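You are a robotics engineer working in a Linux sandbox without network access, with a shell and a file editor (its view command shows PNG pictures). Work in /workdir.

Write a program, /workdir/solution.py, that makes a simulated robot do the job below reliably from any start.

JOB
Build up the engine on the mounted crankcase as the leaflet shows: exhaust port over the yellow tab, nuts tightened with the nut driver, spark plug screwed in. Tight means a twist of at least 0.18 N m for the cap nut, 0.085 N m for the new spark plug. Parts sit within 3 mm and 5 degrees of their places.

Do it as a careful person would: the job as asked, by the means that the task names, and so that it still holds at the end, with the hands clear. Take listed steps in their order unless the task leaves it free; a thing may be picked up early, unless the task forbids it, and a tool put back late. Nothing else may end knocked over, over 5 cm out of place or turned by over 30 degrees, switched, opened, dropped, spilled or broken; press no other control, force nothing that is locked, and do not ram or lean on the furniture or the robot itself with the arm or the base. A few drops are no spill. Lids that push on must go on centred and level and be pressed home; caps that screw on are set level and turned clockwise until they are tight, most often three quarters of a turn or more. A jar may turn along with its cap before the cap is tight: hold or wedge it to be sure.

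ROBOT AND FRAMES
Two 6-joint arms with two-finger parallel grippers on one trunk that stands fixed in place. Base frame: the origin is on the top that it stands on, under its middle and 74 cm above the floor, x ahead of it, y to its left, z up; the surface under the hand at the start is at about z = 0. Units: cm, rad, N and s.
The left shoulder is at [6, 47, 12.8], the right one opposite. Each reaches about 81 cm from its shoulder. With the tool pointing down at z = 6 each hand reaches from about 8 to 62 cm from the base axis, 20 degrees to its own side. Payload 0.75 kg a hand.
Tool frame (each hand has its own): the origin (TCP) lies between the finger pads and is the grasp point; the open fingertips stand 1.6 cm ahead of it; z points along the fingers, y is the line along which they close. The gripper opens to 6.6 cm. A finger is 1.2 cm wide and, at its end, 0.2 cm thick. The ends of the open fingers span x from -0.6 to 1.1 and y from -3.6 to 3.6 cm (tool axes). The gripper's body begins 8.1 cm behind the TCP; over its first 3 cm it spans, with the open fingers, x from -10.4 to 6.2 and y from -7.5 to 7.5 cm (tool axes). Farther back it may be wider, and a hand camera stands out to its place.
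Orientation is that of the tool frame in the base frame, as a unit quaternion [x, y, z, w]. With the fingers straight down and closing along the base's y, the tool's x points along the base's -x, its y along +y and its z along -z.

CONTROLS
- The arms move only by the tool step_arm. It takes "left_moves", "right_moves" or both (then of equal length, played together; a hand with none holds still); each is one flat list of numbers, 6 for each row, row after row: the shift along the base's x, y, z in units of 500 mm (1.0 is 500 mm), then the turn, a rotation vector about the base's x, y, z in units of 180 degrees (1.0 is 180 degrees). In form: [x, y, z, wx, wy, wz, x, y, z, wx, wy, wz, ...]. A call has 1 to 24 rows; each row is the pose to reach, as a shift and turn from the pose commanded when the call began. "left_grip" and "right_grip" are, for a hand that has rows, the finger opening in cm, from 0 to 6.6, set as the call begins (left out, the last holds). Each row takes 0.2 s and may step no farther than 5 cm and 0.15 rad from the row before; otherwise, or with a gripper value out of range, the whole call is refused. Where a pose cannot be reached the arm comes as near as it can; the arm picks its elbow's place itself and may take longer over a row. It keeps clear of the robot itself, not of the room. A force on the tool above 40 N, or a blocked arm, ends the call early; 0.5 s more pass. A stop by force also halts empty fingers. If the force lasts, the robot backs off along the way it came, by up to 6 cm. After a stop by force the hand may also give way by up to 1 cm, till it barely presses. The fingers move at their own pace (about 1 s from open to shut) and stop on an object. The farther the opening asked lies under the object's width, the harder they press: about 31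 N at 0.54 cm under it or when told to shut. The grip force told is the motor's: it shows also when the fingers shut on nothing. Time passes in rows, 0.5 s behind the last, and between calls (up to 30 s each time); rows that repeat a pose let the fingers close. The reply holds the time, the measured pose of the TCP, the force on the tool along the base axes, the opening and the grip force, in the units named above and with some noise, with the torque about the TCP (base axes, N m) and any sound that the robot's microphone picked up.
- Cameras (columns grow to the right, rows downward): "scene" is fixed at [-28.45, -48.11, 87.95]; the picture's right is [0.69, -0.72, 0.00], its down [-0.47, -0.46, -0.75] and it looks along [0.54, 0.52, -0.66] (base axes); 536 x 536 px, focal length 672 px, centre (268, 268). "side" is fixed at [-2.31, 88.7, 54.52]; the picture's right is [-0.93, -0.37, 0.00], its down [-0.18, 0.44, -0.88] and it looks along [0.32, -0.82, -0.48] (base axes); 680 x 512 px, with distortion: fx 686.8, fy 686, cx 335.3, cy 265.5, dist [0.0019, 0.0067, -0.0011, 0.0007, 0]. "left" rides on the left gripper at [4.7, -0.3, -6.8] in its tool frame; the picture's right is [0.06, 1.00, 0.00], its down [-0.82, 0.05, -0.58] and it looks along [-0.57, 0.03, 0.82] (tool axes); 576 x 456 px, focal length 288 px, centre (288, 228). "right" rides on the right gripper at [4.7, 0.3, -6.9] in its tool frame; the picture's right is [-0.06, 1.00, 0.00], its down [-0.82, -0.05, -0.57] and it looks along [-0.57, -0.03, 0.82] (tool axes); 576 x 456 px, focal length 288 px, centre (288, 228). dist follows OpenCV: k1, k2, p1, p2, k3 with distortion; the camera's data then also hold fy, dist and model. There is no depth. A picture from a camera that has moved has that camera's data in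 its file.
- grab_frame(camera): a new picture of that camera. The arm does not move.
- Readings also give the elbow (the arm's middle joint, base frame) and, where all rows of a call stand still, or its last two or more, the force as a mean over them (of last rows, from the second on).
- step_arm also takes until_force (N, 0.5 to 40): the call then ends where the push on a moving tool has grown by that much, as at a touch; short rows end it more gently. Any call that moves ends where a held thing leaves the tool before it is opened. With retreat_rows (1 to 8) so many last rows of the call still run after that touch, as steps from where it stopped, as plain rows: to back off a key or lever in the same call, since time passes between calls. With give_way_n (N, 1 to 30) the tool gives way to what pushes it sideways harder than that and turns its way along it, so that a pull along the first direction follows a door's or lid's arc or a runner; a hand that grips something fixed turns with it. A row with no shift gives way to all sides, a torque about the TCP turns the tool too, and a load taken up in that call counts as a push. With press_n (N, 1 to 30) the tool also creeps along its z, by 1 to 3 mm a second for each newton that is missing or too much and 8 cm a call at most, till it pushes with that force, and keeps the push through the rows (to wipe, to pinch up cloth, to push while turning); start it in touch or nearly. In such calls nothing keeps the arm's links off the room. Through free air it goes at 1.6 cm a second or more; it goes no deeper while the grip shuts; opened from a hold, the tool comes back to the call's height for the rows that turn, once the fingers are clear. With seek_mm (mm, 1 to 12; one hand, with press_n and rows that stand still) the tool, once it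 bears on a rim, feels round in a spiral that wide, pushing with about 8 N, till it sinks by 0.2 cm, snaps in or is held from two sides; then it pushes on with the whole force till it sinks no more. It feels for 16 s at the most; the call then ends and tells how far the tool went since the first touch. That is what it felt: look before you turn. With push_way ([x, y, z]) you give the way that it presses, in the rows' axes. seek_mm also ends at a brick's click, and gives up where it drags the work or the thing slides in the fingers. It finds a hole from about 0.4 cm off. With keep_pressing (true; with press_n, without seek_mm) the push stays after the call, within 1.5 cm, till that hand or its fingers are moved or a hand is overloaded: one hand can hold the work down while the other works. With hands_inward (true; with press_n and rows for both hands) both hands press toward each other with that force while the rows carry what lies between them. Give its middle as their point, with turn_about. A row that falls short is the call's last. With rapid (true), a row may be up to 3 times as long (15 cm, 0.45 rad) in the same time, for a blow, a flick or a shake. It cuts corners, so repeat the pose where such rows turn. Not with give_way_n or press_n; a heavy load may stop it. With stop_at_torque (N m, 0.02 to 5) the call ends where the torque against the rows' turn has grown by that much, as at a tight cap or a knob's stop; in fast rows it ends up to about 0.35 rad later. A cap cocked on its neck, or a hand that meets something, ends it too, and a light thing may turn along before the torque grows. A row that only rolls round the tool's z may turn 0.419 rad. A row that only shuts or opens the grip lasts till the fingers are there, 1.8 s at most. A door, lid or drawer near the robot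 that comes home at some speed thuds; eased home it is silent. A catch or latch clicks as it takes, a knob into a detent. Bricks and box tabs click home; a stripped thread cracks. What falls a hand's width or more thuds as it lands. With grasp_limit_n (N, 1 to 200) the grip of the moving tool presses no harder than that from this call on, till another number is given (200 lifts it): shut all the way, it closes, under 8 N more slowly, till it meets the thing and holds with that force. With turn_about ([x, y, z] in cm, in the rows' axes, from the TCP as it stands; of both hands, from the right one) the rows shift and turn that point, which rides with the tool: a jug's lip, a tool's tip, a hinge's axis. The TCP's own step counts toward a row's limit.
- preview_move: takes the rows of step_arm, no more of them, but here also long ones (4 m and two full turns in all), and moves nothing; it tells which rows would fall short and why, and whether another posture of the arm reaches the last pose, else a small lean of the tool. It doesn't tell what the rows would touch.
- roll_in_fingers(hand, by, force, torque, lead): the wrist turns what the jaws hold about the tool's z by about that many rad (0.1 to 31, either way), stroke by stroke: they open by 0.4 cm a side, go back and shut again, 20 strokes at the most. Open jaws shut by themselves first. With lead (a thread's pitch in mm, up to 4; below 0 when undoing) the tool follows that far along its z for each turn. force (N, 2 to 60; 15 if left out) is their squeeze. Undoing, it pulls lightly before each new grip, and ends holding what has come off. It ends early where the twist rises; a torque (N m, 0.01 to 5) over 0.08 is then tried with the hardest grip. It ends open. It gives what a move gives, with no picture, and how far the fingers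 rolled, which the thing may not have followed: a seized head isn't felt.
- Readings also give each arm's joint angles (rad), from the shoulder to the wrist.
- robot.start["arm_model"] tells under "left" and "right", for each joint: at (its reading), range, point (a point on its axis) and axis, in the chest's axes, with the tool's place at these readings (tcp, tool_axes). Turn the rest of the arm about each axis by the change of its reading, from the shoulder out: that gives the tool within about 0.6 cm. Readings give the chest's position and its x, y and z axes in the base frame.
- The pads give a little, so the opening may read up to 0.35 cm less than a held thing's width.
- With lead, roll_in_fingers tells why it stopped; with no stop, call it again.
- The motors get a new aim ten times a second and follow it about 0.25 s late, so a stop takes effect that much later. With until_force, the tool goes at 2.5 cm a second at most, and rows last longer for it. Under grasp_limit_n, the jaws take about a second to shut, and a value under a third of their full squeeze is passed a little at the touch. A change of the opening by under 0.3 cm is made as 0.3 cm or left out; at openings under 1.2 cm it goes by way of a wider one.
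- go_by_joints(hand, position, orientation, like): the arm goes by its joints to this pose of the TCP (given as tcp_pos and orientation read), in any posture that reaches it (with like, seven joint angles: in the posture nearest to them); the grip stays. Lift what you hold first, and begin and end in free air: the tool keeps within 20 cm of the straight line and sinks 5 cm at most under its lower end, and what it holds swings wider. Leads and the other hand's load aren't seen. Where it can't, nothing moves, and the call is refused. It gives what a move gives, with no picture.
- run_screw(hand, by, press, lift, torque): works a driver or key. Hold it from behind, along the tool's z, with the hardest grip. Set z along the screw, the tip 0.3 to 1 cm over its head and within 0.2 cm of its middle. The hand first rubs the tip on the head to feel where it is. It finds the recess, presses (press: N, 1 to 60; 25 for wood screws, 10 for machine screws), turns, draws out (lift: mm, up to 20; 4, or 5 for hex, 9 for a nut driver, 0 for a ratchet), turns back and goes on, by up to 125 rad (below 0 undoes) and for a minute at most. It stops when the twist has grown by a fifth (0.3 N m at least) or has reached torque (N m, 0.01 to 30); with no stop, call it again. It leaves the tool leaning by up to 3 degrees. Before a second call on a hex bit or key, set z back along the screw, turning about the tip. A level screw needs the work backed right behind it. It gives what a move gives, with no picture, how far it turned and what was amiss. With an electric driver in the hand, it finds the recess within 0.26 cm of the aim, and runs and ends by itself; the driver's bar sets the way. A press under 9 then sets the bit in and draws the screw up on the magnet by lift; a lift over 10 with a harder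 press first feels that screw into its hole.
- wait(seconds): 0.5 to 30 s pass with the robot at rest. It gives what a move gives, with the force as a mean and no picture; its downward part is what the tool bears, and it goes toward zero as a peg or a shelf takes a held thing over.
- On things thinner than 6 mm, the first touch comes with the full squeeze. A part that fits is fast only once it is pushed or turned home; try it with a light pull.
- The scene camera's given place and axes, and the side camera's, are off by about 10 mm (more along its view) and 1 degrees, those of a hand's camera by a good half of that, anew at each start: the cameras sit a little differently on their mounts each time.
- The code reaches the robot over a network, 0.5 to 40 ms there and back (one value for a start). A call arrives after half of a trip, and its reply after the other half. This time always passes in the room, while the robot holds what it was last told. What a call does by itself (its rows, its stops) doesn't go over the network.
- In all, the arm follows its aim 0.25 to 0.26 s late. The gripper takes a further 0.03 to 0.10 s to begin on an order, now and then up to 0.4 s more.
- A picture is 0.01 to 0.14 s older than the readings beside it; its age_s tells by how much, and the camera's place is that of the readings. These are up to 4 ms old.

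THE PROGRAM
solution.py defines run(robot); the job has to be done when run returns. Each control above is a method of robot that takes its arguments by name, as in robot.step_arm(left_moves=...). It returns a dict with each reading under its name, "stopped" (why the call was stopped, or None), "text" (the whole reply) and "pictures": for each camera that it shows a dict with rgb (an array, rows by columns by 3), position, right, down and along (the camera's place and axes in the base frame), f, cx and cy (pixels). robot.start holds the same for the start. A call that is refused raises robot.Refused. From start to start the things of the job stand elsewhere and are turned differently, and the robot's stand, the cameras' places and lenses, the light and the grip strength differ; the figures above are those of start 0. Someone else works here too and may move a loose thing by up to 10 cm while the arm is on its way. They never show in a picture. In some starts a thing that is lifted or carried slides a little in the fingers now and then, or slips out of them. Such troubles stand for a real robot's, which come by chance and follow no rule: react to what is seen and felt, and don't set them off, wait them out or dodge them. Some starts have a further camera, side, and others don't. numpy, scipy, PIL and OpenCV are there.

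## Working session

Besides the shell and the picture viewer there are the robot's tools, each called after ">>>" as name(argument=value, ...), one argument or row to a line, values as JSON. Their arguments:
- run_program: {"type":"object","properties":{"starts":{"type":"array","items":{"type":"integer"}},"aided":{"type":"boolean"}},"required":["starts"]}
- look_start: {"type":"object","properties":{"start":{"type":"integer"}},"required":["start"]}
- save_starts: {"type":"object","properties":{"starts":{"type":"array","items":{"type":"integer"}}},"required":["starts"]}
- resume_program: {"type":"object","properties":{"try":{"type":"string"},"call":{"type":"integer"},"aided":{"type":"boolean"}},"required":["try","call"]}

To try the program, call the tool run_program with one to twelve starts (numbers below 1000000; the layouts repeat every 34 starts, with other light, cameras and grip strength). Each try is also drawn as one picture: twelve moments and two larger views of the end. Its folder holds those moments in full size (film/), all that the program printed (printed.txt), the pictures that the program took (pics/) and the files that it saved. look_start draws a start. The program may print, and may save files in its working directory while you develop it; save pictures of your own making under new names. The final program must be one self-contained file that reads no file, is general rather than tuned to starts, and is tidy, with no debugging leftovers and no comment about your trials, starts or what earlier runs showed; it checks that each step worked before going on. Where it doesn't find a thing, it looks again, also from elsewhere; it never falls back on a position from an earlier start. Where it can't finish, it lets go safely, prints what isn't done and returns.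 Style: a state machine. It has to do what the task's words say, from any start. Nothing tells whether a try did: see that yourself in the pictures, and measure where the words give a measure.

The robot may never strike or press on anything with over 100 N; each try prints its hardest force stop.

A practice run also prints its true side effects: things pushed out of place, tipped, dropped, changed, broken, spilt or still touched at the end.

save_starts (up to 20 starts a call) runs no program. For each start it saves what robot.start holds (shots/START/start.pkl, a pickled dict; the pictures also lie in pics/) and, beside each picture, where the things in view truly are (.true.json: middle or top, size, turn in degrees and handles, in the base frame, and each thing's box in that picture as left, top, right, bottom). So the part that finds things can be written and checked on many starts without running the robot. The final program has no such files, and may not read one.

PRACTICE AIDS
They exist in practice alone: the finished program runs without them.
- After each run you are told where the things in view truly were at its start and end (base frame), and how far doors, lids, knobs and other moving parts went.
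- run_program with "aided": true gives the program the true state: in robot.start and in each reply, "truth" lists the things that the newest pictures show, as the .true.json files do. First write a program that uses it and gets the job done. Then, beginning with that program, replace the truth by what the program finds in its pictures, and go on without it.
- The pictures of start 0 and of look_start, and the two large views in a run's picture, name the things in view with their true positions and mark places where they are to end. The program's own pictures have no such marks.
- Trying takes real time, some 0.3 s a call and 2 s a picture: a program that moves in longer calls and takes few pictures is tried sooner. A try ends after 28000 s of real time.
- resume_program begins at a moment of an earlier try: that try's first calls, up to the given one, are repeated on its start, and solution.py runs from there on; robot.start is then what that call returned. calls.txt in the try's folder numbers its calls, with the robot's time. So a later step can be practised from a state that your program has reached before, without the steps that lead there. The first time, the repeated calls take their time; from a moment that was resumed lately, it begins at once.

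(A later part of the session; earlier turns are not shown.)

View /workdir/view/a.png

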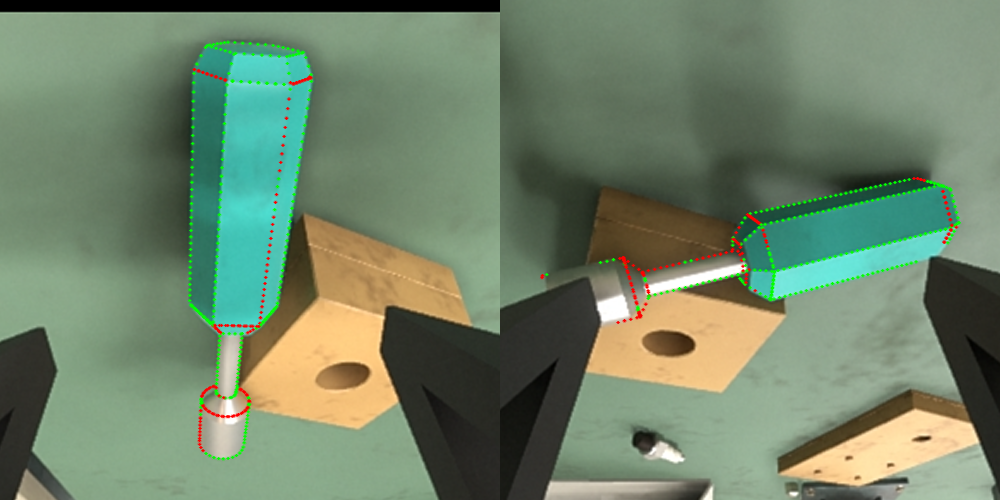

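```bash
cd /workdir; ls; wc -l src/*; cat build.py; cat solution.py; cat dev/fake.py
```

```text
__pycache__
build.py
dev
mont.py
pics
runs
shots
solution.py
src
start0
view
   117 src/a_geometry.py
   251 src/b_arm.py
   126 src/c_view.py
   147 src/d_calibrate.py
   123 src/e_outline.py
   156 src/f_things.py
    77 src/g_find.py
   122 src/h_plan.py
   194 src/i_scene.py
   132 src/j_plan.py
   244 src/k_cell.py
   318 src/l_hands.py
   175 src/m_job.py
  2182 total
import glob,sys
def source(): return ''.join(open(f).read() for f in sorted(glob.glob('/workdir/src/[a-z]_*.py')))
if __name__=='__main__':
    open('/workdir/dev/eng.py','w').write(source())
    if 'final' in sys.argv: open('/workdir/solution.py','w').write(source())
import sys; sys.path[:0]=["/workdir/dev"]
from y5 import run
"""kinematic mock of the robot, to shake out the code paths"""
from v3 import *
import os
class Refused(Exception): pass
class Fake:
    Refused=Refused
    def __init__(s,arms):
        s.A={a.side:a for a in arms}; s.t=0; s.n=0; s.w={'left':6.6,'right':6.6}; s.job=None; s.strokes=0; s.M=0
        s.aim={k:Pose((30,47*(1 if k=='left' else -1),32),pointing_down(0)) for k in s.A}; s.q={k:a.ideal_joints(s.aim[k]) for k,a in s.A.items()}; s.start=s.reply(); s.start['pictures']={k:s.pic(k) for k in s.A}; s.low=99
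    def pic(s,k):
        c=s.A[k].ideal_pose(s.q[k])@s.A[k].mount
        return dict(rgb=np.zeros((456,576,3),np.uint8),position=c.p,right=c.R[:,0],down=c.R[:,1],along=c.R[:,2])
    def reply(s,stop=None):
        o=dict(stopped=stop,text='',time=s.t)
        for k,a in s.A.items():
            q=s.q[k]; o.update({k+'_joint angles':np.insert(q,2,0),k+'_tcp_pos':a.ideal_pose(q).p,k+'_width':s.w[k],k+'_moment':[0,0,s.M],k+'_wrist_force':[0,0,0]})
        return o
    def goto(s,k,aim):
        a=s.A[k]; want=a.ideal_joints(aim); lo,hi=a.lag_band(s.q[k]); s.q[k]=np.clip(s.q[k],want-hi,want-lo); s.aim[k]=aim
        if np.any(want<JOINT_LOW-.12) or np.any(want>JOINT_HIGH+.12) or norm(a.ideal_pose(want).p-aim.p)>.05: print('   out of reach',k,want,s.job.steps and s.job.step.words)
    def grab_frame(s,camera): s.t+=.3; return dict(pictures={camera:s.pic(camera)})
    def go_by_joints(s,hand,position,orientation,like): s.goto(hand,Pose(position,Rotation.from_quat(orientation).as_matrix())); s.t+=1; return s.reply()
    def step_arm(s,**a):
        k='left' if 'left_moves' in a else 'right'; rows=np.reshape(a[k+'_moves'],(-1,6))*vec(50,50,50,np.pi,np.pi,np.pi); base=last=s.aim[k]; m=3 if a.get('rapid') else 1; s.n+=1
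        assert 1<=len(rows)<=24
        if k+'_grip' in a: s.w[k]=a[k+'_grip'] or s.want-.05; s.M=0 if a[k+'_grip'] else s.M
        if a.get('grasp_limit_n')==200 and a.get(k+'_grip')==0: s.M=.5
        for i,r in enumerate(rows):
            p=base.moved(r[:3],r[3:]); d=last.to(p); last=p; s.t+=.2
            if norm(d[:3])>5*m or norm(d[3:])>.15*m: raise Refused('row too long')
            if norm(s.A[k].ideal_joints(p)-s.A[k].ideal_joints(s.aim[k]))>.7: print('   jump',s.job.steps and s.job.step.words,s.A[k].ideal_joints(p),s.A[k].ideal_joints(s.aim[k]))
            s.goto(k,p)
            if 'stop_at_torque' in a and i>3 and s.turn(d[5]): return s.reply('torque')
        s.t+=.5; return s.reply()
    def turn(s,a):
        s.strokes-=a
        if s.strokes>36: s.strokes=0; return True
def go(run,verbose=False):
    sc,arms=build_scene(run)
    for a in arms: a.friction=FRICTION_LAG.copy(); a.bias=np.zeros(3)
    rob=Fake(arms); job=rob.job=Job(rob); H=job.hands
    for a,b in zip(H.arms,arms): a.calibration=b.calibration; a.mount=b.mount
    for a,b in zip(job.scene.things,sc.things): a.pose=b.pose
    H.engine_error={'left':Pose(),'right':Pose()}
    op=Thing.opening
    def opening(s,g): rob.want=g.width; return op(s,g)
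    Thing.opening=opening
    tk=Hands.take
    def take(s,th,arm,g): rob.want=g.width; return tk(s,th,arm,g)
    saved=(E.fit_outline,Scene.locate,Scene.tint,E.right_way_round,Hands.resists_pull)
    E.fit_outline=lambda v,s,p,*a:Fit(p,.8,100); Scene.locate=lambda s,th,c,n=3:Fit(th.pose,.8,100); Scene.tint=lambda *a:1; E.right_way_round=lambda n,v:n.pose; Hands.resists_pull=lambda s:True
    L=[]; E.trace=(lambda *a:print('%.0f'%rob.t,*a)) if verbose else (lambda *a:L.append(a))
    E.print=lambda *a:print('  ',*a) if not a[0].startswith('Done') else None
    if os.environ.get('X'): __import__(os.environ['X']).install(E,job)
    t0=time.time(); job.run(job.find); print(run,'sim %.0f calls %d cpu %.0f'%(rob.t,rob.n,time.time()-t0),flush=True)
    E.fit_outline,Scene.locate,Scene.tint,E.right_way_round,Hands.resists_pull=saved; Thing.opening=op
if __name__=='__main__':
    for run in RUNS[int(sys.argv[1]):int(sys.argv[2])]: go(run,len(sys.argv)>3)
```

```bash
cd /workdir; cat src/m_job.py
```

```text
# ----------------------------------------------------------------------------- the job

# A step puts a thing in a place. With a torque it is then screwed down, by so much travel, till it is that tight.
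Step = collections.namedtuple("Step", "words thing place torque travel", defaults=(0.0, 0.0))
NUT_TORQUE, NUT_START = 0.18, STUD_TOP - 0.2
PLUG_TORQUE, PLUG_START, PLUG_TRAVEL = 0.085, 0.7, 0.5
TRIES = 7


def leaflet_steps(scene):
    steps = []
    for part, height, count in ((scene.gaskets[0], DECK, 4), (scene.barrel, BARREL_SEAT, 1),
                                (scene.gaskets[1], HEAD_SEAT - GASKET, 4), (scene.head, HEAD_SEAT, 4)):
        place = Place(scene.crankcase, seats_round(height * Z, count), STUD_TOP - height, Hands.slip_on)
        steps.append(Step("fit the " + part.name, part, place))
    for nut, stud in zip(scene.nuts, STUDS):
        place = Place(scene.crankcase, seats_round(np.r_[stud, NUT_START], 24), 0.25, Hands.start_thread, 45 * DEG)
        steps.append(Step("start " + nut.name, nut, place))
    for nut in scene.nuts:
        place = Place(nut, seats_round(0 * Z, 6), NUT, Hands.engage)
        steps.append(Step("tighten " + nut.name, scene.driver, place, NUT_TORQUE, NUT_START - NUT_SEAT))
    place = Place(scene.stand, seats_round(STAND_FLOOR * Z, 6), STAND_TOP - STAND_FLOOR, Hands.drop_in)
    steps.append(Step("put the driver back", scene.driver, place))
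    place = Place(scene.head, seats_round((HEAD - PLUG_START) * Z, 24), PLUG_START, Hands.slip_on)
    return steps + [Step("screw in the spark plug", scene.plug, place, PLUG_TORQUE, PLUG_TRAVEL)]


class Job:
    """The state machine: each state is a method that returns the next state."""

    def __init__(self, robot):
        self.hands, self.refused = Hands(robot), robot.Refused
        self.scene = self.hands.scene
        self.steps, self.left_out = leaflet_steps(self.scene), []
        self.target, self.failures, self.tight = None, 0, False

    @property
    def step(self):
        return self.steps[0]

    def run(self, state):
        while state:
            trace("==", state.__name__, self.steps and self.step.words)
            try:
                state = state()
            except (Trouble, self.refused) as trouble:
                print("Trouble: %s." % trouble)
                trace("TROUBLE", trouble)
                self.failures += 1
                state = self.recover if self.failures < TRIES + 3 else self.report

    def survey(self):
        self.hands.survey()
        self.hands.measure_crankcase()
        return self.find

    def find(self):
        thing = self.step.thing
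        return self.decide if thing.pose is not None and self.hands.inspect(thing, self.failures > 0) else self.search

    def search(self):
        self.hands.search(self.step.thing)
        return self.decide

    def decide(self):
        """The thing has just been seen: is it in its place, and tight?"""
        thing, place = self.step.thing, self.step.place
        seat = min(place.seats(), key=lambda seat: norm(seat.to(thing.pose)[3:]))
        miss, square = seat.to(thing.pose), thing.turns == 4
        trace("off seat", miss[:3], miss[3:] / DEG)
        if norm(miss[:2]) > 0.6 or not -0.6 - self.step.travel < miss[2] < (0.45 if square else 0.65) \
                or thing.pose.tilt > 7 * DEG or (square and abs(miss[5]) > 8 * DEG):
            return self.take
        if self.step.torque and not self.tight:
            return self.screw
        thing.pose = upright(seat.p - self.step.travel * Z, seat.yaw if square else thing.pose.yaw)
        if place.base in self.scene.nuts:
            place.base.pose = thing.pose
        return self.advance

    def advance(self):
        done = self.steps.pop(0)
        print("Done: %s." % done.words)
        self.failures, self.tight, self.hands.tried, self.scene.dismissed = 0, False, [], []
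        if not self.steps:
            return self.finish
        return self.decide if self.step.thing is done.thing else self.find

    def take(self):
        thing, place = self.step.thing, self.step.place
        planner, lift = self.hands.planner(thing), max(self.scene.lift_for(thing, thing.pose), LEAST_LIFT)
        plan, self.target = planner.transfer(thing.pose, place, lift), place
        if plan is None:
            self.failures += 1
            plan = planner.relay(thing.pose, place, lift) if self.failures < TRIES else None
            self.target = Place(None, [plan.seat]) if plan else place
            plan = plan or planner.transfer(thing.pose, place, lift, limit=2 * FORCED)
        if plan is None:
            raise Trouble("no hand can take the %s as it lies" % thing.name)
        trace("plan", plan.arm.side, plan.cost, plan.grasp.width, plan.grasp.cost, "tilts", *(np.arccos(-(p @ plan.grasp.tool).R[2, 2]) / DEG for p in (thing.pose, plan.seat)), self.target is place)
        self.hands.take(thing, plan.arm, plan.grasp)
        return self.put

    def put(self):
        arm = self.hands.put(self.target)
        if self.failures >= TRIES and self.target is not self.step.place:
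            return self.give_up
        return self.check(arm) if self.target is self.step.place else self.find

    def check(self, arm):
        """A look by the hand that has just let go. The barrel needs more, since its port doesn't show from above."""
        thing = self.step.thing
        seen = thing is not self.scene.barrel and self.hands.confirm(thing, [arm.look()], 0.2, 0.3, 0.03)
        return self.decide if seen else self.find

    def screw(self):
        step = self.step
        arm = self.hands.screw(step.thing, step.place.seats()[0].raised(-step.travel), step.torque)
        self.tight = True
        return self.check(arm)

    def recover(self):
        """Gets the hands into a known state, and chooses how to go on."""
        hands, hold = self.hands, self.hands.hold
        for arm in hands.arms:
            arm.anchor()
        if hands.still_holds():
            hands.lift_out()
            fits = hands.planner(hold.thing).best_seat(hold.arm, hold.grasp, self.target)[0] < np.inf
            return self.put if fits and self.failures < TRIES and self.failures % 3 else self.set_down
        if hold:
            near = min([hold.origin, *self.target.seats()], key=lambda pose: norm(pose.to(hold.where)))
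            hold.thing.pose = near if norm(near.to(hold.where)[:2]) < 1.5 else upright(hold.where.p * (1, 1, 0), hold.where.yaw)
        if hands.around:
            hands.let_go()
        if self.failures >= TRIES or not self.steps:
            return self.give_up
        return self.find if hands.engine_error else self.survey

    def set_down(self):
        """Puts the held thing back where it lay, else on the table, if need be just as it hangs in the fingers."""
        hold, thing = self.hands.hold, self.hands.hold.thing
        planner, hanging = self.hands.planner(thing), Pose(R=pointing_down(0)) @ hold.pose
        hanging = hanging.raised(0.3 - min(hanging(thing.points)[:, 2].min(), -TIP_Z))
        choices = itertools.chain([] if self.scene.rim(thing, hold.origin) else [[hold.origin]],
                                  *(planner.free_places(hold.where.p, rests) for rests in (thing.rests, [hanging])))
        for place in map(planner.stop_at, choices):
            if planner.best_seat(hold.arm, hold.grasp, place)[0] < np.inf:
                self.target = place
                return self.put
        raise Trouble("there is no place to set down the %s" % thing.name)

    def give_up(self):
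        """Only a driver that won't go back into its stand does not end the job."""
        if not self.steps or self.step.place.base is not self.scene.stand:
            return self.finish
        self.left_out.append(self.steps.pop(0))
        self.failures = 0
        return self.find

    def finish(self):
        for arm in self.hands.arms:
            self.hands.park(arm)
        return self.report

    def report(self):
        words = [step.words for step in self.left_out + self.steps]
        print("Not done: %s." % "; ".join(words) if words else "The engine is built.")


def run(robot):
    job = Job(robot)
    job.run(job.survey)
```

```bash
cd /workdir; cat src/a_geometry.py src/b_arm.py src/c_view.py
```

```text
"""Builds up the blower engine: gaskets, barrel, head, cap nuts and spark plug.

Lengths are in cm and angles in rad. The arms' readings are off by some degrees, so the program first
calibrates both arms from hand-camera pictures; all planning is then done in that calibrated frame.
"""
import collections
import itertools

import cv2
import numpy as np
from scipy import ndimage
from scipy.sparse import csgraph
from scipy.spatial.transform import Rotation

# ----------------------------------------------------------------------------- geometry

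X, Y, Z = np.eye(3)
DEG = np.pi / 180


def vec(*values):
    return np.array(values, float)


def norm(v):
    return np.linalg.norm(v, axis=-1)


def unit(v):
    return v / (norm(v)[..., None] + 1e-12)


def turn(w):
    """Rotation matrix of a rotation vector."""
    return cv2.Rodrigues(np.array(w, float))[0]


def turn_of(R):
    """Rotation vector of a rotation matrix."""
    return Rotation.from_matrix(R).as_rotvec()


def wrap(angle, period=2 * np.pi):
    return (angle + period / 2) % period - period / 2


def skew(v):
    return np.cross(np.eye(3), v[..., None, :])


class Pose:
    """A rigid transform: position p and axes R (as columns)."""

    def __init__(self, p=(0, 0, 0), R=np.eye(3)):
        self.p, self.R = np.array(p, float), np.array(R, float)

    def __matmul__(self, other):
        return Pose(self(other.p), self.R @ other.R)

    def __call__(self, points):
        return np.asarray(points, float) @ self.R.T + self.p

    def local(self, points):
        return (np.asarray(points, float) - self.p) @ self.R

    def inv(self):
        return Pose(-self.p @ self.R, self.R.T)

    def moved(self, shift, rotation=(0, 0, 0)):
        """Shifted and turned about its own origin, along the parent's axes."""
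        return Pose(self.p + shift, turn(rotation) @ self.R)

    def raised(self, height):
        return self.moved(height * Z)

    def to(self, other):
        """The shift and turn that lead to the other pose."""
        return np.r_[other.p - self.p, turn_of(other.R @ self.R.T)]

    @property
    def yaw(self):
        return np.arctan2(self.R[1, 0], self.R[0, 0])

    @property
    def tilt(self):
        return np.arccos(np.clip(self.R[2, 2], -1, 1))


def upright(p, yaw=0.0):
    return Pose(p, turn(yaw * Z))


def about(centre, angle, rise=0.0):
    """A turn about the upright through a point."""
    return upright(centre + rise * Z, angle) @ Pose(-centre)


def axes_along(direction):
    """Axes whose z lies along a direction and whose y is level."""
    return turn(np.arctan2(direction[1], direction[0]) * Z) @ turn(np.arctan2(norm(direction[:2]), direction[2]) * Y)


def pointing_down(yaw, pitch=0.0, lean=0.0):
    """Tool axes with the fingers down; the camera is on the side opposite to yaw."""
    return turn(yaw * Z) @ turn(pitch * Y) @ turn(lean * X) @ np.diag([-1.0, 1.0, -1.0])


def box_points(low, high, gap=2.0):
    axes = [np.linspace(a, b, 2 + int((b - a) / gap)) for a, b in zip(low, high)]
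    points = np.array(list(itertools.product(*axes)))
    return points[np.any((points == low) | (points == high), 1)]


def jacobian(function, x, step=1e-3):
    """How the pose function(x) shifts and turns with each element of x."""
    here = function(x)
    return np.array([here.to(function(x + step * e)) for e in np.eye(len(x))]).T / step


# ----------------------------------------------------------------------------- arms

UPPER_ARM, ELBOW_BEND, FOREARM, HAND = np.hypot(30, 6), np.arctan2(6, 30), 30.0, 19.97
# Plans keep within these limits; a move that has been begun may pass them by the leeway.
JOINT_LOW = vec(-1.3, -1.75, 0.42, -2.95, 0.25, -2.92)
JOINT_HIGH = vec(2.2, 1.17, 3.0, 2.95, 2.13, 2.92)
LEEWAY = vec(0.04, 0.04, 0.12, 0.04, 0.04, 0.04)
# How far each joint trails its aim as it turns down or up: a constant, and a part for each link that gravity pulls on.
FRICTION_LAG = DEG * np.array([
    [(-0.2, 0, 0, 0), (-0.85, -1.6, -0.75, -0.35), (0.3, 0, -1.25, -0.34), (-0.15, 0, 0, 0), (-0.15, 0, 0, -0.13), (-0.17, 0, 0, 0)],
    [(0.14, 0, 0, 0), (0.35, -0.64, -0.2, -0.05), (0.45, 0, -0.45, -0.11), (0.2, 0, 0, 0), (0.19, 0, 0, -0.24), (0.2, 0, 0, 0)]])
OPEN = 6.6


class Trouble(Exception):
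    """A step did not work out."""


class Arm:
    """One arm: its calibrated kinematics and its moves.

    q are joint angles as they are read. The calibration holds the joints' offsets (0:6), the shift and turn of
    the hand camera on its mount (6:12), and the shift and tilt of the arm's base (12:17).
    """

    def __init__(self, robot, side):
        self.robot, self.side = robot, side
        self.sign = -1 if side == "left" else 1
        self.shoulder = vec(6, -47 * self.sign, 12.8)
        self.calibration = np.zeros(17)
        self.bias = np.zeros(3)
        self.friction = FRICTION_LAG.copy()
        self.take_readings(robot.start)
        self.aim = self.read
        self.mount = self.read.inv() @ camera_pose(robot.start["pictures"][side])

    # kinematics

    def links(self, q):
        """Elbow, wrist and tool pose of the ideal arm."""
        waist, slope = turn(self.sign * q[0] * Z), q[1] + q[2]
        elbow = self.shoulder + UPPER_ARM * waist @ vec(np.sin(q[1] + ELBOW_BEND), 0, np.cos(q[1] + ELBOW_BEND))
        fore = waist @ turn(slope * Y)
        wrist = elbow + FOREARM * fore[:, 2]
        R = fore @ turn(self.sign * q[3] * Z) @ turn(q[4] * Y) @ turn(self.sign * q[5] * Z)
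        return elbow, wrist, Pose(wrist + HAND * R[:, 2], R)

    def ideal_pose(self, q):
        return self.links(q)[2]

    def ideal_joints(self, pose):
        wrist = pose.p - HAND * pose.R[:, 2] - self.shoulder
        waist = np.arctan2(wrist[1], wrist[0])
        cosine = np.clip((wrist @ wrist - UPPER_ARM ** 2 - FOREARM ** 2) / (2 * UPPER_ARM * FOREARM), -1, 1)
        bend = np.arccos(cosine)
        slope = np.arctan2(norm(wrist[:2]), wrist[2]) - np.arctan2(FOREARM * np.sin(bend), UPPER_ARM + FOREARM * cosine)
        M = (turn(waist * Z) @ turn((slope + bend) * Y)).T @ pose.R
        return vec(self.sign * waist, slope - ELBOW_BEND, bend + ELBOW_BEND, self.sign * np.arctan2(M[1, 2], M[0, 2]),
                   np.arccos(np.clip(M[2, 2], -1, 1)), self.sign * np.arctan2(M[2, 1], -M[2, 0]))

    def base_error(self, calibration):
        R = turn(np.r_[calibration[15:17], 0])
        return Pose(self.shoulder + calibration[12:15] - R @ self.shoulder, R)

    def tool_at(self, q, calibration=None):
        c = self.calibration if calibration is None else calibration
        return self.base_error(c) @ self.ideal_pose(q + c[:6])

    def camera_on_tool(self, calibration=None):
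        c = self.calibration if calibration is None else calibration
        return self.mount.moved(c[6:9], c[9:12])

    def camera_at(self, q, calibration=None):
        return self.tool_at(q, calibration) @ self.camera_on_tool(calibration)

    def joints_for(self, tool):
        return self.ideal_joints(self.base_error(self.calibration).inv() @ tool) - self.calibration[:6]

    def to_spare(self, tool):
        """How far each joint is from its limits at a pose."""
        q = self.joints_for(tool)
        return np.minimum(q - JOINT_LOW, JOINT_HIGH - q)

    def reaches(self, tool, margin=0.0):
        return bool(np.all(self.to_spare(tool) > margin))

    def lag_band(self, q):
        """The lags between which friction holds each joint still."""
        hand = turn((q[1] + q[2]) * Y) @ turn(q[3] * Z) @ turn(q[4] * Y)
        return self.friction @ vec(1, np.sin(q[1] + ELBOW_BEND), np.sin(q[1] + q[2]), hand[0, 2])

    @property
    def tool(self):
        return self.tool_at(self.q)

    # readings

    def take_readings(self, reply):
        """The joint readings give the better orientation, the pose reading the better position."""
        angles = np.array(reply[self.side + "_joint angles"], float)[[0, 1, 3, 4, 5, 6]]
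        self.read = Pose(reply[self.side + "_tcp_pos"] + self.bias, self.ideal_pose(angles).R)
        self.q = self.ideal_joints(self.read)
        self.width = reply[self.side + "_width"]
        self.torque = reply[self.side + "_moment"][2]
        self.force = np.array(reply[self.side + "_wrist_force"], float)
        self.reply = reply

    def learn_bias(self, views):
        """Parts the camera's given place on the tool from a constant offset in the pose readings."""
        rates = np.concatenate([np.c_[view.read.R, np.eye(3)] for view in views])
        found = np.linalg.lstsq(rates, np.concatenate([view.given.p - view.read.p for view in views]), rcond=None)[0]
        self.mount = Pose(found[:3], Rotation.from_matrix([view.read.R.T @ view.given.R for view in views]).mean().as_matrix())
        self.aim, self.bias = self.aim.moved(found[3:] - self.bias), found[3:]
        self.take_readings(self.reply)

    def call(self, control, **arguments):
        """Calls a control that leaves the arm's aim where the arm ends."""
        self.take_readings(getattr(self.robot, control)(**arguments))
        return self.reply

    def look(self):
        return View(self, self.robot.grab_frame(camera=self.side)["pictures"][self.side])

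    # moves

    def play(self, aims, grip=None, **options):
        """Plays ideal tool poses as rows. Returns why the arm was stopped, or None."""
        for first in range(0, len(aims), 20):
            chunk = aims[first:first + 20]
            rows = np.array([self.aim.to(aim) for aim in chunk]) / vec(50, 50, 50, np.pi, np.pi, np.pi)
            arguments = {self.side + "_moves": rows.ravel().tolist(), **options}
            if grip is not None and first == 0:
                arguments[self.side + "_grip"] = float(np.clip(grip, 0, OPEN))
            stopped = self.call("step_arm", **arguments)["stopped"]
            self.aim = self.read if stopped else chunk[-1]
            if stopped:
                return stopped
        return None

    def follow(self, path, grip=None, insist=False, wait=0, rest=0, **options):
        """Runs through joint angles, each joint aimed ahead by the lag that its friction causes."""
        lag = self.ideal_joints(self.aim) - self.q
        beyond = (lag - np.clip(lag, *self.lag_band(self.q))) * insist
        aims, last = [self.aim], self.q
        for q in path:
            low, high = self.lag_band(q) + (np.minimum(beyond, 0), np.maximum(beyond, 0))
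            lag, last = np.clip(lag + 10 * (q - last), low, high), q
            aims += steps_between(aims[-1], self.ideal_pose(q + lag), 4.9, 0.44 if options.get("rapid") else 0.147)
        stretched = bool(last[2] < 0.65)
        return self.play(aims[:1] * wait + aims[1:] + aims[-1:] * max(rest, stretched), grip, **options)

    def swing(self, tool, grip=None, pace=1.0):
        """Goes to a pose by the joints, through free air."""
        start, goal = self.q, self.joints_for(tool)
        fine = np.linspace(start, goal, 61)
        poses = [self.ideal_pose(q) for q in fine]
        effort = np.r_[0, np.cumsum([max(norm(d[:3]) / 4.2, norm(d[3:]) / 0.135) + 1e-6
                                     for d in (a.to(b) for a, b in zip(poses, poses[1:]))])] / pace
        count = int(np.ceil(effort[-1]))
        marks = np.r_[np.linspace(0, 1, count + 1)[1:-1], 1 - 0.35 / count, 1] * effort[-1]
        path = [start + (goal - start) * s for s in np.interp(marks, effort, np.linspace(0, 1, 61))]
        if self.follow(path, grip, rest=1):
            raise Trouble("the %s arm was stopped on its way" % self.side)
        lag = self.ideal_joints(self.aim) - self.q
        for j in np.flatnonzero(abs(goal - start) > 3 * DEG):
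            way = int(goal[j] > start[j])
            self.friction[way, j, 0] += 0.12 * np.clip(lag[j] - self.lag_band(self.q)[way, j], -0.6 * DEG, 0.6 * DEG)
        self.regain()

    def glide(self, tool, step=1.5, via=(), **options):
        """Goes to a pose in straight lines. Returns why the arm was stopped, or None."""
        corners = [self.tool, *via, tool]
        return self.follow([self.joints_for(pose) for start, end in zip(corners, corners[1:])
                            for pose in steps_between(start, end, step, 0.12)], **options)

    def lift(self, tool, step, via=()):
        """Glides up to a pose in free air."""
        if self.glide(tool, step, via):
            raise Trouble("the %s hand was stopped on its way up" % self.side)
        self.regain()

    def feel_down(self, tool, step=0.3, **options):
        """Glides toward a pose that may lie beyond a touch."""
        if self.glide(tool, step, rest=1, **options):
            self.anchor()

    def settle(self, tool, point, within=0.1, tries=4):
        """Nudges the joints, the light ones by preference, till a point of the tool is over its place."""
        tip, scale = Pose(point), vec(within, within, 0.2, 1.2 * DEG, 1.2 * DEG, 0.6 * DEG)
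        for attempt in range(tries + 1):
            miss = (self.tool @ tip).to(tool @ tip)
            trace("   miss", miss[:3], miss[3:] / DEG)
            if (norm(miss[:2]) < within * (1 + 0.15 * attempt) and abs(miss[5]) < 1.0 * DEG) or attempt == tries:
                return
            J, wanted = jacobian(lambda q: self.tool_at(q) @ tip, self.q) / scale[:, None], miss * (1, 1, 0, 1, 1, 1) / scale
            for free in ([0, 3, 4, 5], [0, 2, 3, 4, 5], [0, 1, 2, 3, 4, 5]):
                change = np.zeros(6)
                change[free] = np.linalg.lstsq(J[:, free], wanted, rcond=None)[0]
                if norm(J @ change - wanted) < 1.1:
                    break
            self.follow([self.q + np.where(abs(change) > 0.04 * DEG, change, 0)], insist=True, rest=1)

    def lower(self, tool, point, within, via=()):
        """Glides down to a pose, insists if a point of the tool stays too high, and centres that point."""
        for insist in (False, True, True):
            if self.tool(point)[2] - tool(point)[2] > 0.1 and self.glide(tool, 0.55, () if insist else via, insist=insist):
                raise Trouble("the %s hand met something on its way down" % self.side)
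        self.regain()
        self.settle(tool, point, within)

    def twist(self, tool, centre, angle, step=0.14, sink=0.0, **options):
        """Turns the hand from a pose, clockwise about the upright through a point; it eases in and out."""
        count = max(1, int(np.ceil(abs(angle) / step)))
        shares = np.linspace(0, 1, count + 1)[1:]
        if count > 1 and step > 0.15:
            shares = np.r_[0.35 / count, (shares[:-1] + shares[1:]) / 2 - 0.15 / count, 1 - 0.25 / count, 1]
        path = [self.joints_for(about(centre, -share * angle, -share * sink) @ tool) for share in shares]
        return self.follow(path, **options, **({"rapid": True} if step > 0.15 else {}))

    def press(self, force, **options):
        """Creeps down till it pushes with the force."""
        self.play([self.aim] * 2, press_n=force, push_way=[0, 0, -1], **options)
        self.anchor()

    def anchor(self):
        """Makes the arm's aim known again after a stop, or a control that moved it by itself."""
        aim, before = self.ideal_pose(self.q + self.lag_band(self.q).mean(0)), self.tool
        self.call("go_by_joints", hand=self.side, position=(aim.p - self.bias).tolist(),
                  orientation=Rotation.from_matrix(aim.R).as_quat().tolist(), like=list(self.reply[self.side + "_joint angles"]))
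        self.aim = aim
        trace("   anchor", before.to(self.tool)[:3], before.to(self.tool)[3:] / DEG)

    def regain(self):
        """Anchors the aim if the arm stands farther from it than friction explains."""
        lag = self.ideal_joints(self.aim) - self.q
        if abs(lag - np.clip(lag, *self.lag_band(self.q))).max() > 1.1 * DEG:
            trace("   regain", (lag - np.clip(lag, *self.lag_band(self.q))) / DEG)
            self.anchor()

    def set_grip(self, width, force=None):
        options = {} if force is None else {"grasp_limit_n": force}
        self.play([self.aim] * (1 if force is None else 5), width, **options)


def steps_between(start, goal, shift, angle):
    """Poses on the straight way to the goal, no farther apart than given."""
    way = start.to(goal)
    count = max(1, int(np.ceil(max(norm(way[:3]) / shift, norm(way[3:]) / angle))))
    return [start.moved(way[:3] * k / count, way[3:] * k / count) for k in range(1, count + 1)]


# ----------------------------------------------------------------------------- pictures

FOCAL, CENTRE, COLUMNS, ROWS = 288.0, vec(287.5, 227.5), 576, 456
LENS = np.array([[FOCAL, 0, CENTRE[0]], [0, FOCAL, CENTRE[1]], [0, 0, 1]])
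PIXELS = np.stack(np.meshgrid(np.arange(COLUMNS), np.arange(ROWS)), -1).astype(np.float32)
TIP_Z = 1.6
TIP = vec(0.35, 0, TIP_Z)


def hand_at(point, yaw, pitch=0.0, lean=0.0):
    """The tool pose that has the middle of the fingertips at a point."""
    R = pointing_down(yaw, pitch, lean)
    return Pose(point - R @ TIP, R)


def pivot(angle):
    """A turn about the line between the fingertips, in the tool's frame."""
    return Pose(TIP, turn(angle * Y)) @ Pose(-TIP)


def camera_pose(picture):
    u, _, vt = np.linalg.svd(np.array([picture["right"], picture["down"], picture["along"]], float).T)
    return Pose(picture["position"], u @ vt)


def project(camera, points):
    local = camera.local(points)
    return FOCAL * local[..., :2] / np.maximum(local[..., 2:], 0.5) + CENTRE


def sample(image, pixels):
    """The image's values at pixel places (rows by columns by 2)."""
    pixels = np.asarray(pixels, np.float32)
    return cv2.remap(image, pixels[..., 0], pixels[..., 1], cv2.INTER_LINEAR, borderMode=cv2.BORDER_REPLICATE)


def finger_edges(width, side):
    """Start and end of a finger's three outer edges as its camera sees them (tool frame)."""
    inner, outer = side * width / 2, side * (width / 2 + 0.11)
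    top, low = vec(0.854, inner, TIP_Z), vec(-0.161, inner, TIP_Z)
    back = vec(0.854, outer, TIP_Z)
    along_back, along_low = vec(0.191, side * 0.467, -1), vec(-0.36, side * 0.1, -1)
    return [(back + 0.15 * along_back, back + 3.0 * along_back),
            (low + 0.2 * (top - low), top + 0.15 * (low - top)),
            (low + 4.5 * along_low, low + 0.2 * along_low)]


class View:
    """A picture of a hand camera, with the arm's posture when it was taken."""

    def __init__(self, arm, picture):
        self.arm, self.width = arm, arm.width
        self.rgb = np.ascontiguousarray(picture["rgb"], np.uint8)
        self.read, self.given = arm.read.moved(-arm.bias), camera_pose(picture)
        self.place()

    def place(self, margin=5):
        """Takes the camera's pose and the fingers' outline from the arm's calibration."""
        self.q = self.arm.ideal_joints(self.given @ self.arm.mount.inv())
        self.tool, self.camera = self.arm.tool_at(self.q), self.arm.camera_at(self.q)
        hidden = np.zeros((ROWS, COLUMNS), np.uint8)
        for side in (-1, 1):
            (back, far_back), _, (far_low, low) = (project(self.arm.camera_on_tool(), np.array(edge))
                                                   for edge in finger_edges(self.width, side))
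            knuckle = far_back + 0.15 * (far_back - back)
            outline = [back - 0.06 * (far_back - back), knuckle, knuckle + (side * 200, -12), knuckle + (side * 900, 200),
                       low + 4 * (far_low - low), low - 0.05 * (far_low - low)]
            cv2.fillPoly(hidden, [np.round(outline).astype(np.int32)], 1)
        self.free = 1 - cv2.dilate(hidden, np.ones((2 * margin + 1,) * 2, np.uint8))
        self.free[[0, 1, -2, -1]] = self.free[:, [0, 1, -2, -1]] = 0

    def project(self, points):
        return project(self.camera, points)

    def shows(self, pixels):
        column, row = np.moveaxis(np.clip(np.round(pixels), 0, (COLUMNS - 1, ROWS - 1)).astype(int), -1, 0)
        return self.free[row, column] > 0

    def rays(self, pixels):
        return unit(np.concatenate([(pixels - CENTRE) / FOCAL, np.ones_like(pixels[..., :1])], -1) @ self.camera.R.T)

    def weight(self):
        """How well each pixel shows the table: steeply from above is best."""
        steep = np.maximum(-self.rays(PIXELS[4::8, 4::8])[..., 2] - 0.45, 0).astype(np.float32) / 0.55
        return cv2.resize(steep, (COLUMNS, ROWS)) * self.free

    def colours(self, points):
        """The logarithms of the colours at points."""
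        return np.log(sample(self.rgb, self.project(points)[None])[0] + 12.0)

    def paint(self, image, points, value):
        """Fills what the hull of some points covers."""
        points = points[self.camera.local(points)[:, 2] > 1]
        if len(points) > 2:
            cv2.fillConvexPoly(image, cv2.convexHull(self.project(points).round().astype(np.int32)), value)


def find_edges(image, pixels, normals, reach, polarity=0):
    """How far along each normal the best edge lies, and its contrast. Polarity 1 asks for dark to light."""
    steps = np.arange(-reach - 1.5, reach + 1.6, 0.5)
    along = normals[:, ::-1] * (1, -1)
    profile = sum(sample(image, (pixels + k * along)[:, None] + steps[:, None] * normals[:, None]).astype(np.float32)
                  for k in (-1, 0, 1)) / 3
    rise = profile[:, 4:] - profile[:, :-4]
    contrast = np.maximum(polarity * rise.mean(-1), 0) if polarity else np.sqrt((rise ** 2).mean(-1))
    left, middle, right = contrast[:, :-2], contrast[:, 1:-1], contrast[:, 2:]
    steps = steps[3:-3]
    score = np.where((middle >= left) & (middle > right), np.sqrt(middle) * np.exp(-0.5 * (steps / reach) ** 2), 0)
    pick = np.arange(len(pixels)), score.argmax(1)
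    bend = np.minimum(left[pick] - 2 * middle[pick] + right[pick], -1e-3)
    return steps[pick[1]] + np.clip(0.25 * (left[pick] - right[pick]) / bend, -0.3, 0.3), middle[pick] * (score[pick] > 0)


def image_normals(camera, points, tangents):
    pixels = project(camera, points)
    along = unit(project(camera, points + 0.05 * tangents) - pixels)
    return pixels, along[:, ::-1] * (1, -1)


def pixel_gradient(camera, points):
    """How the pixel of each point moves with the point (n by 2 by 3)."""
    local = camera.local(points)
    depth = np.maximum(local[:, 2], 0.5)[:, None]
    return FOCAL / depth[..., None] * (camera.R.T[:2] - (local[:, :2] / depth)[..., None] * camera.R[:, 2])
```

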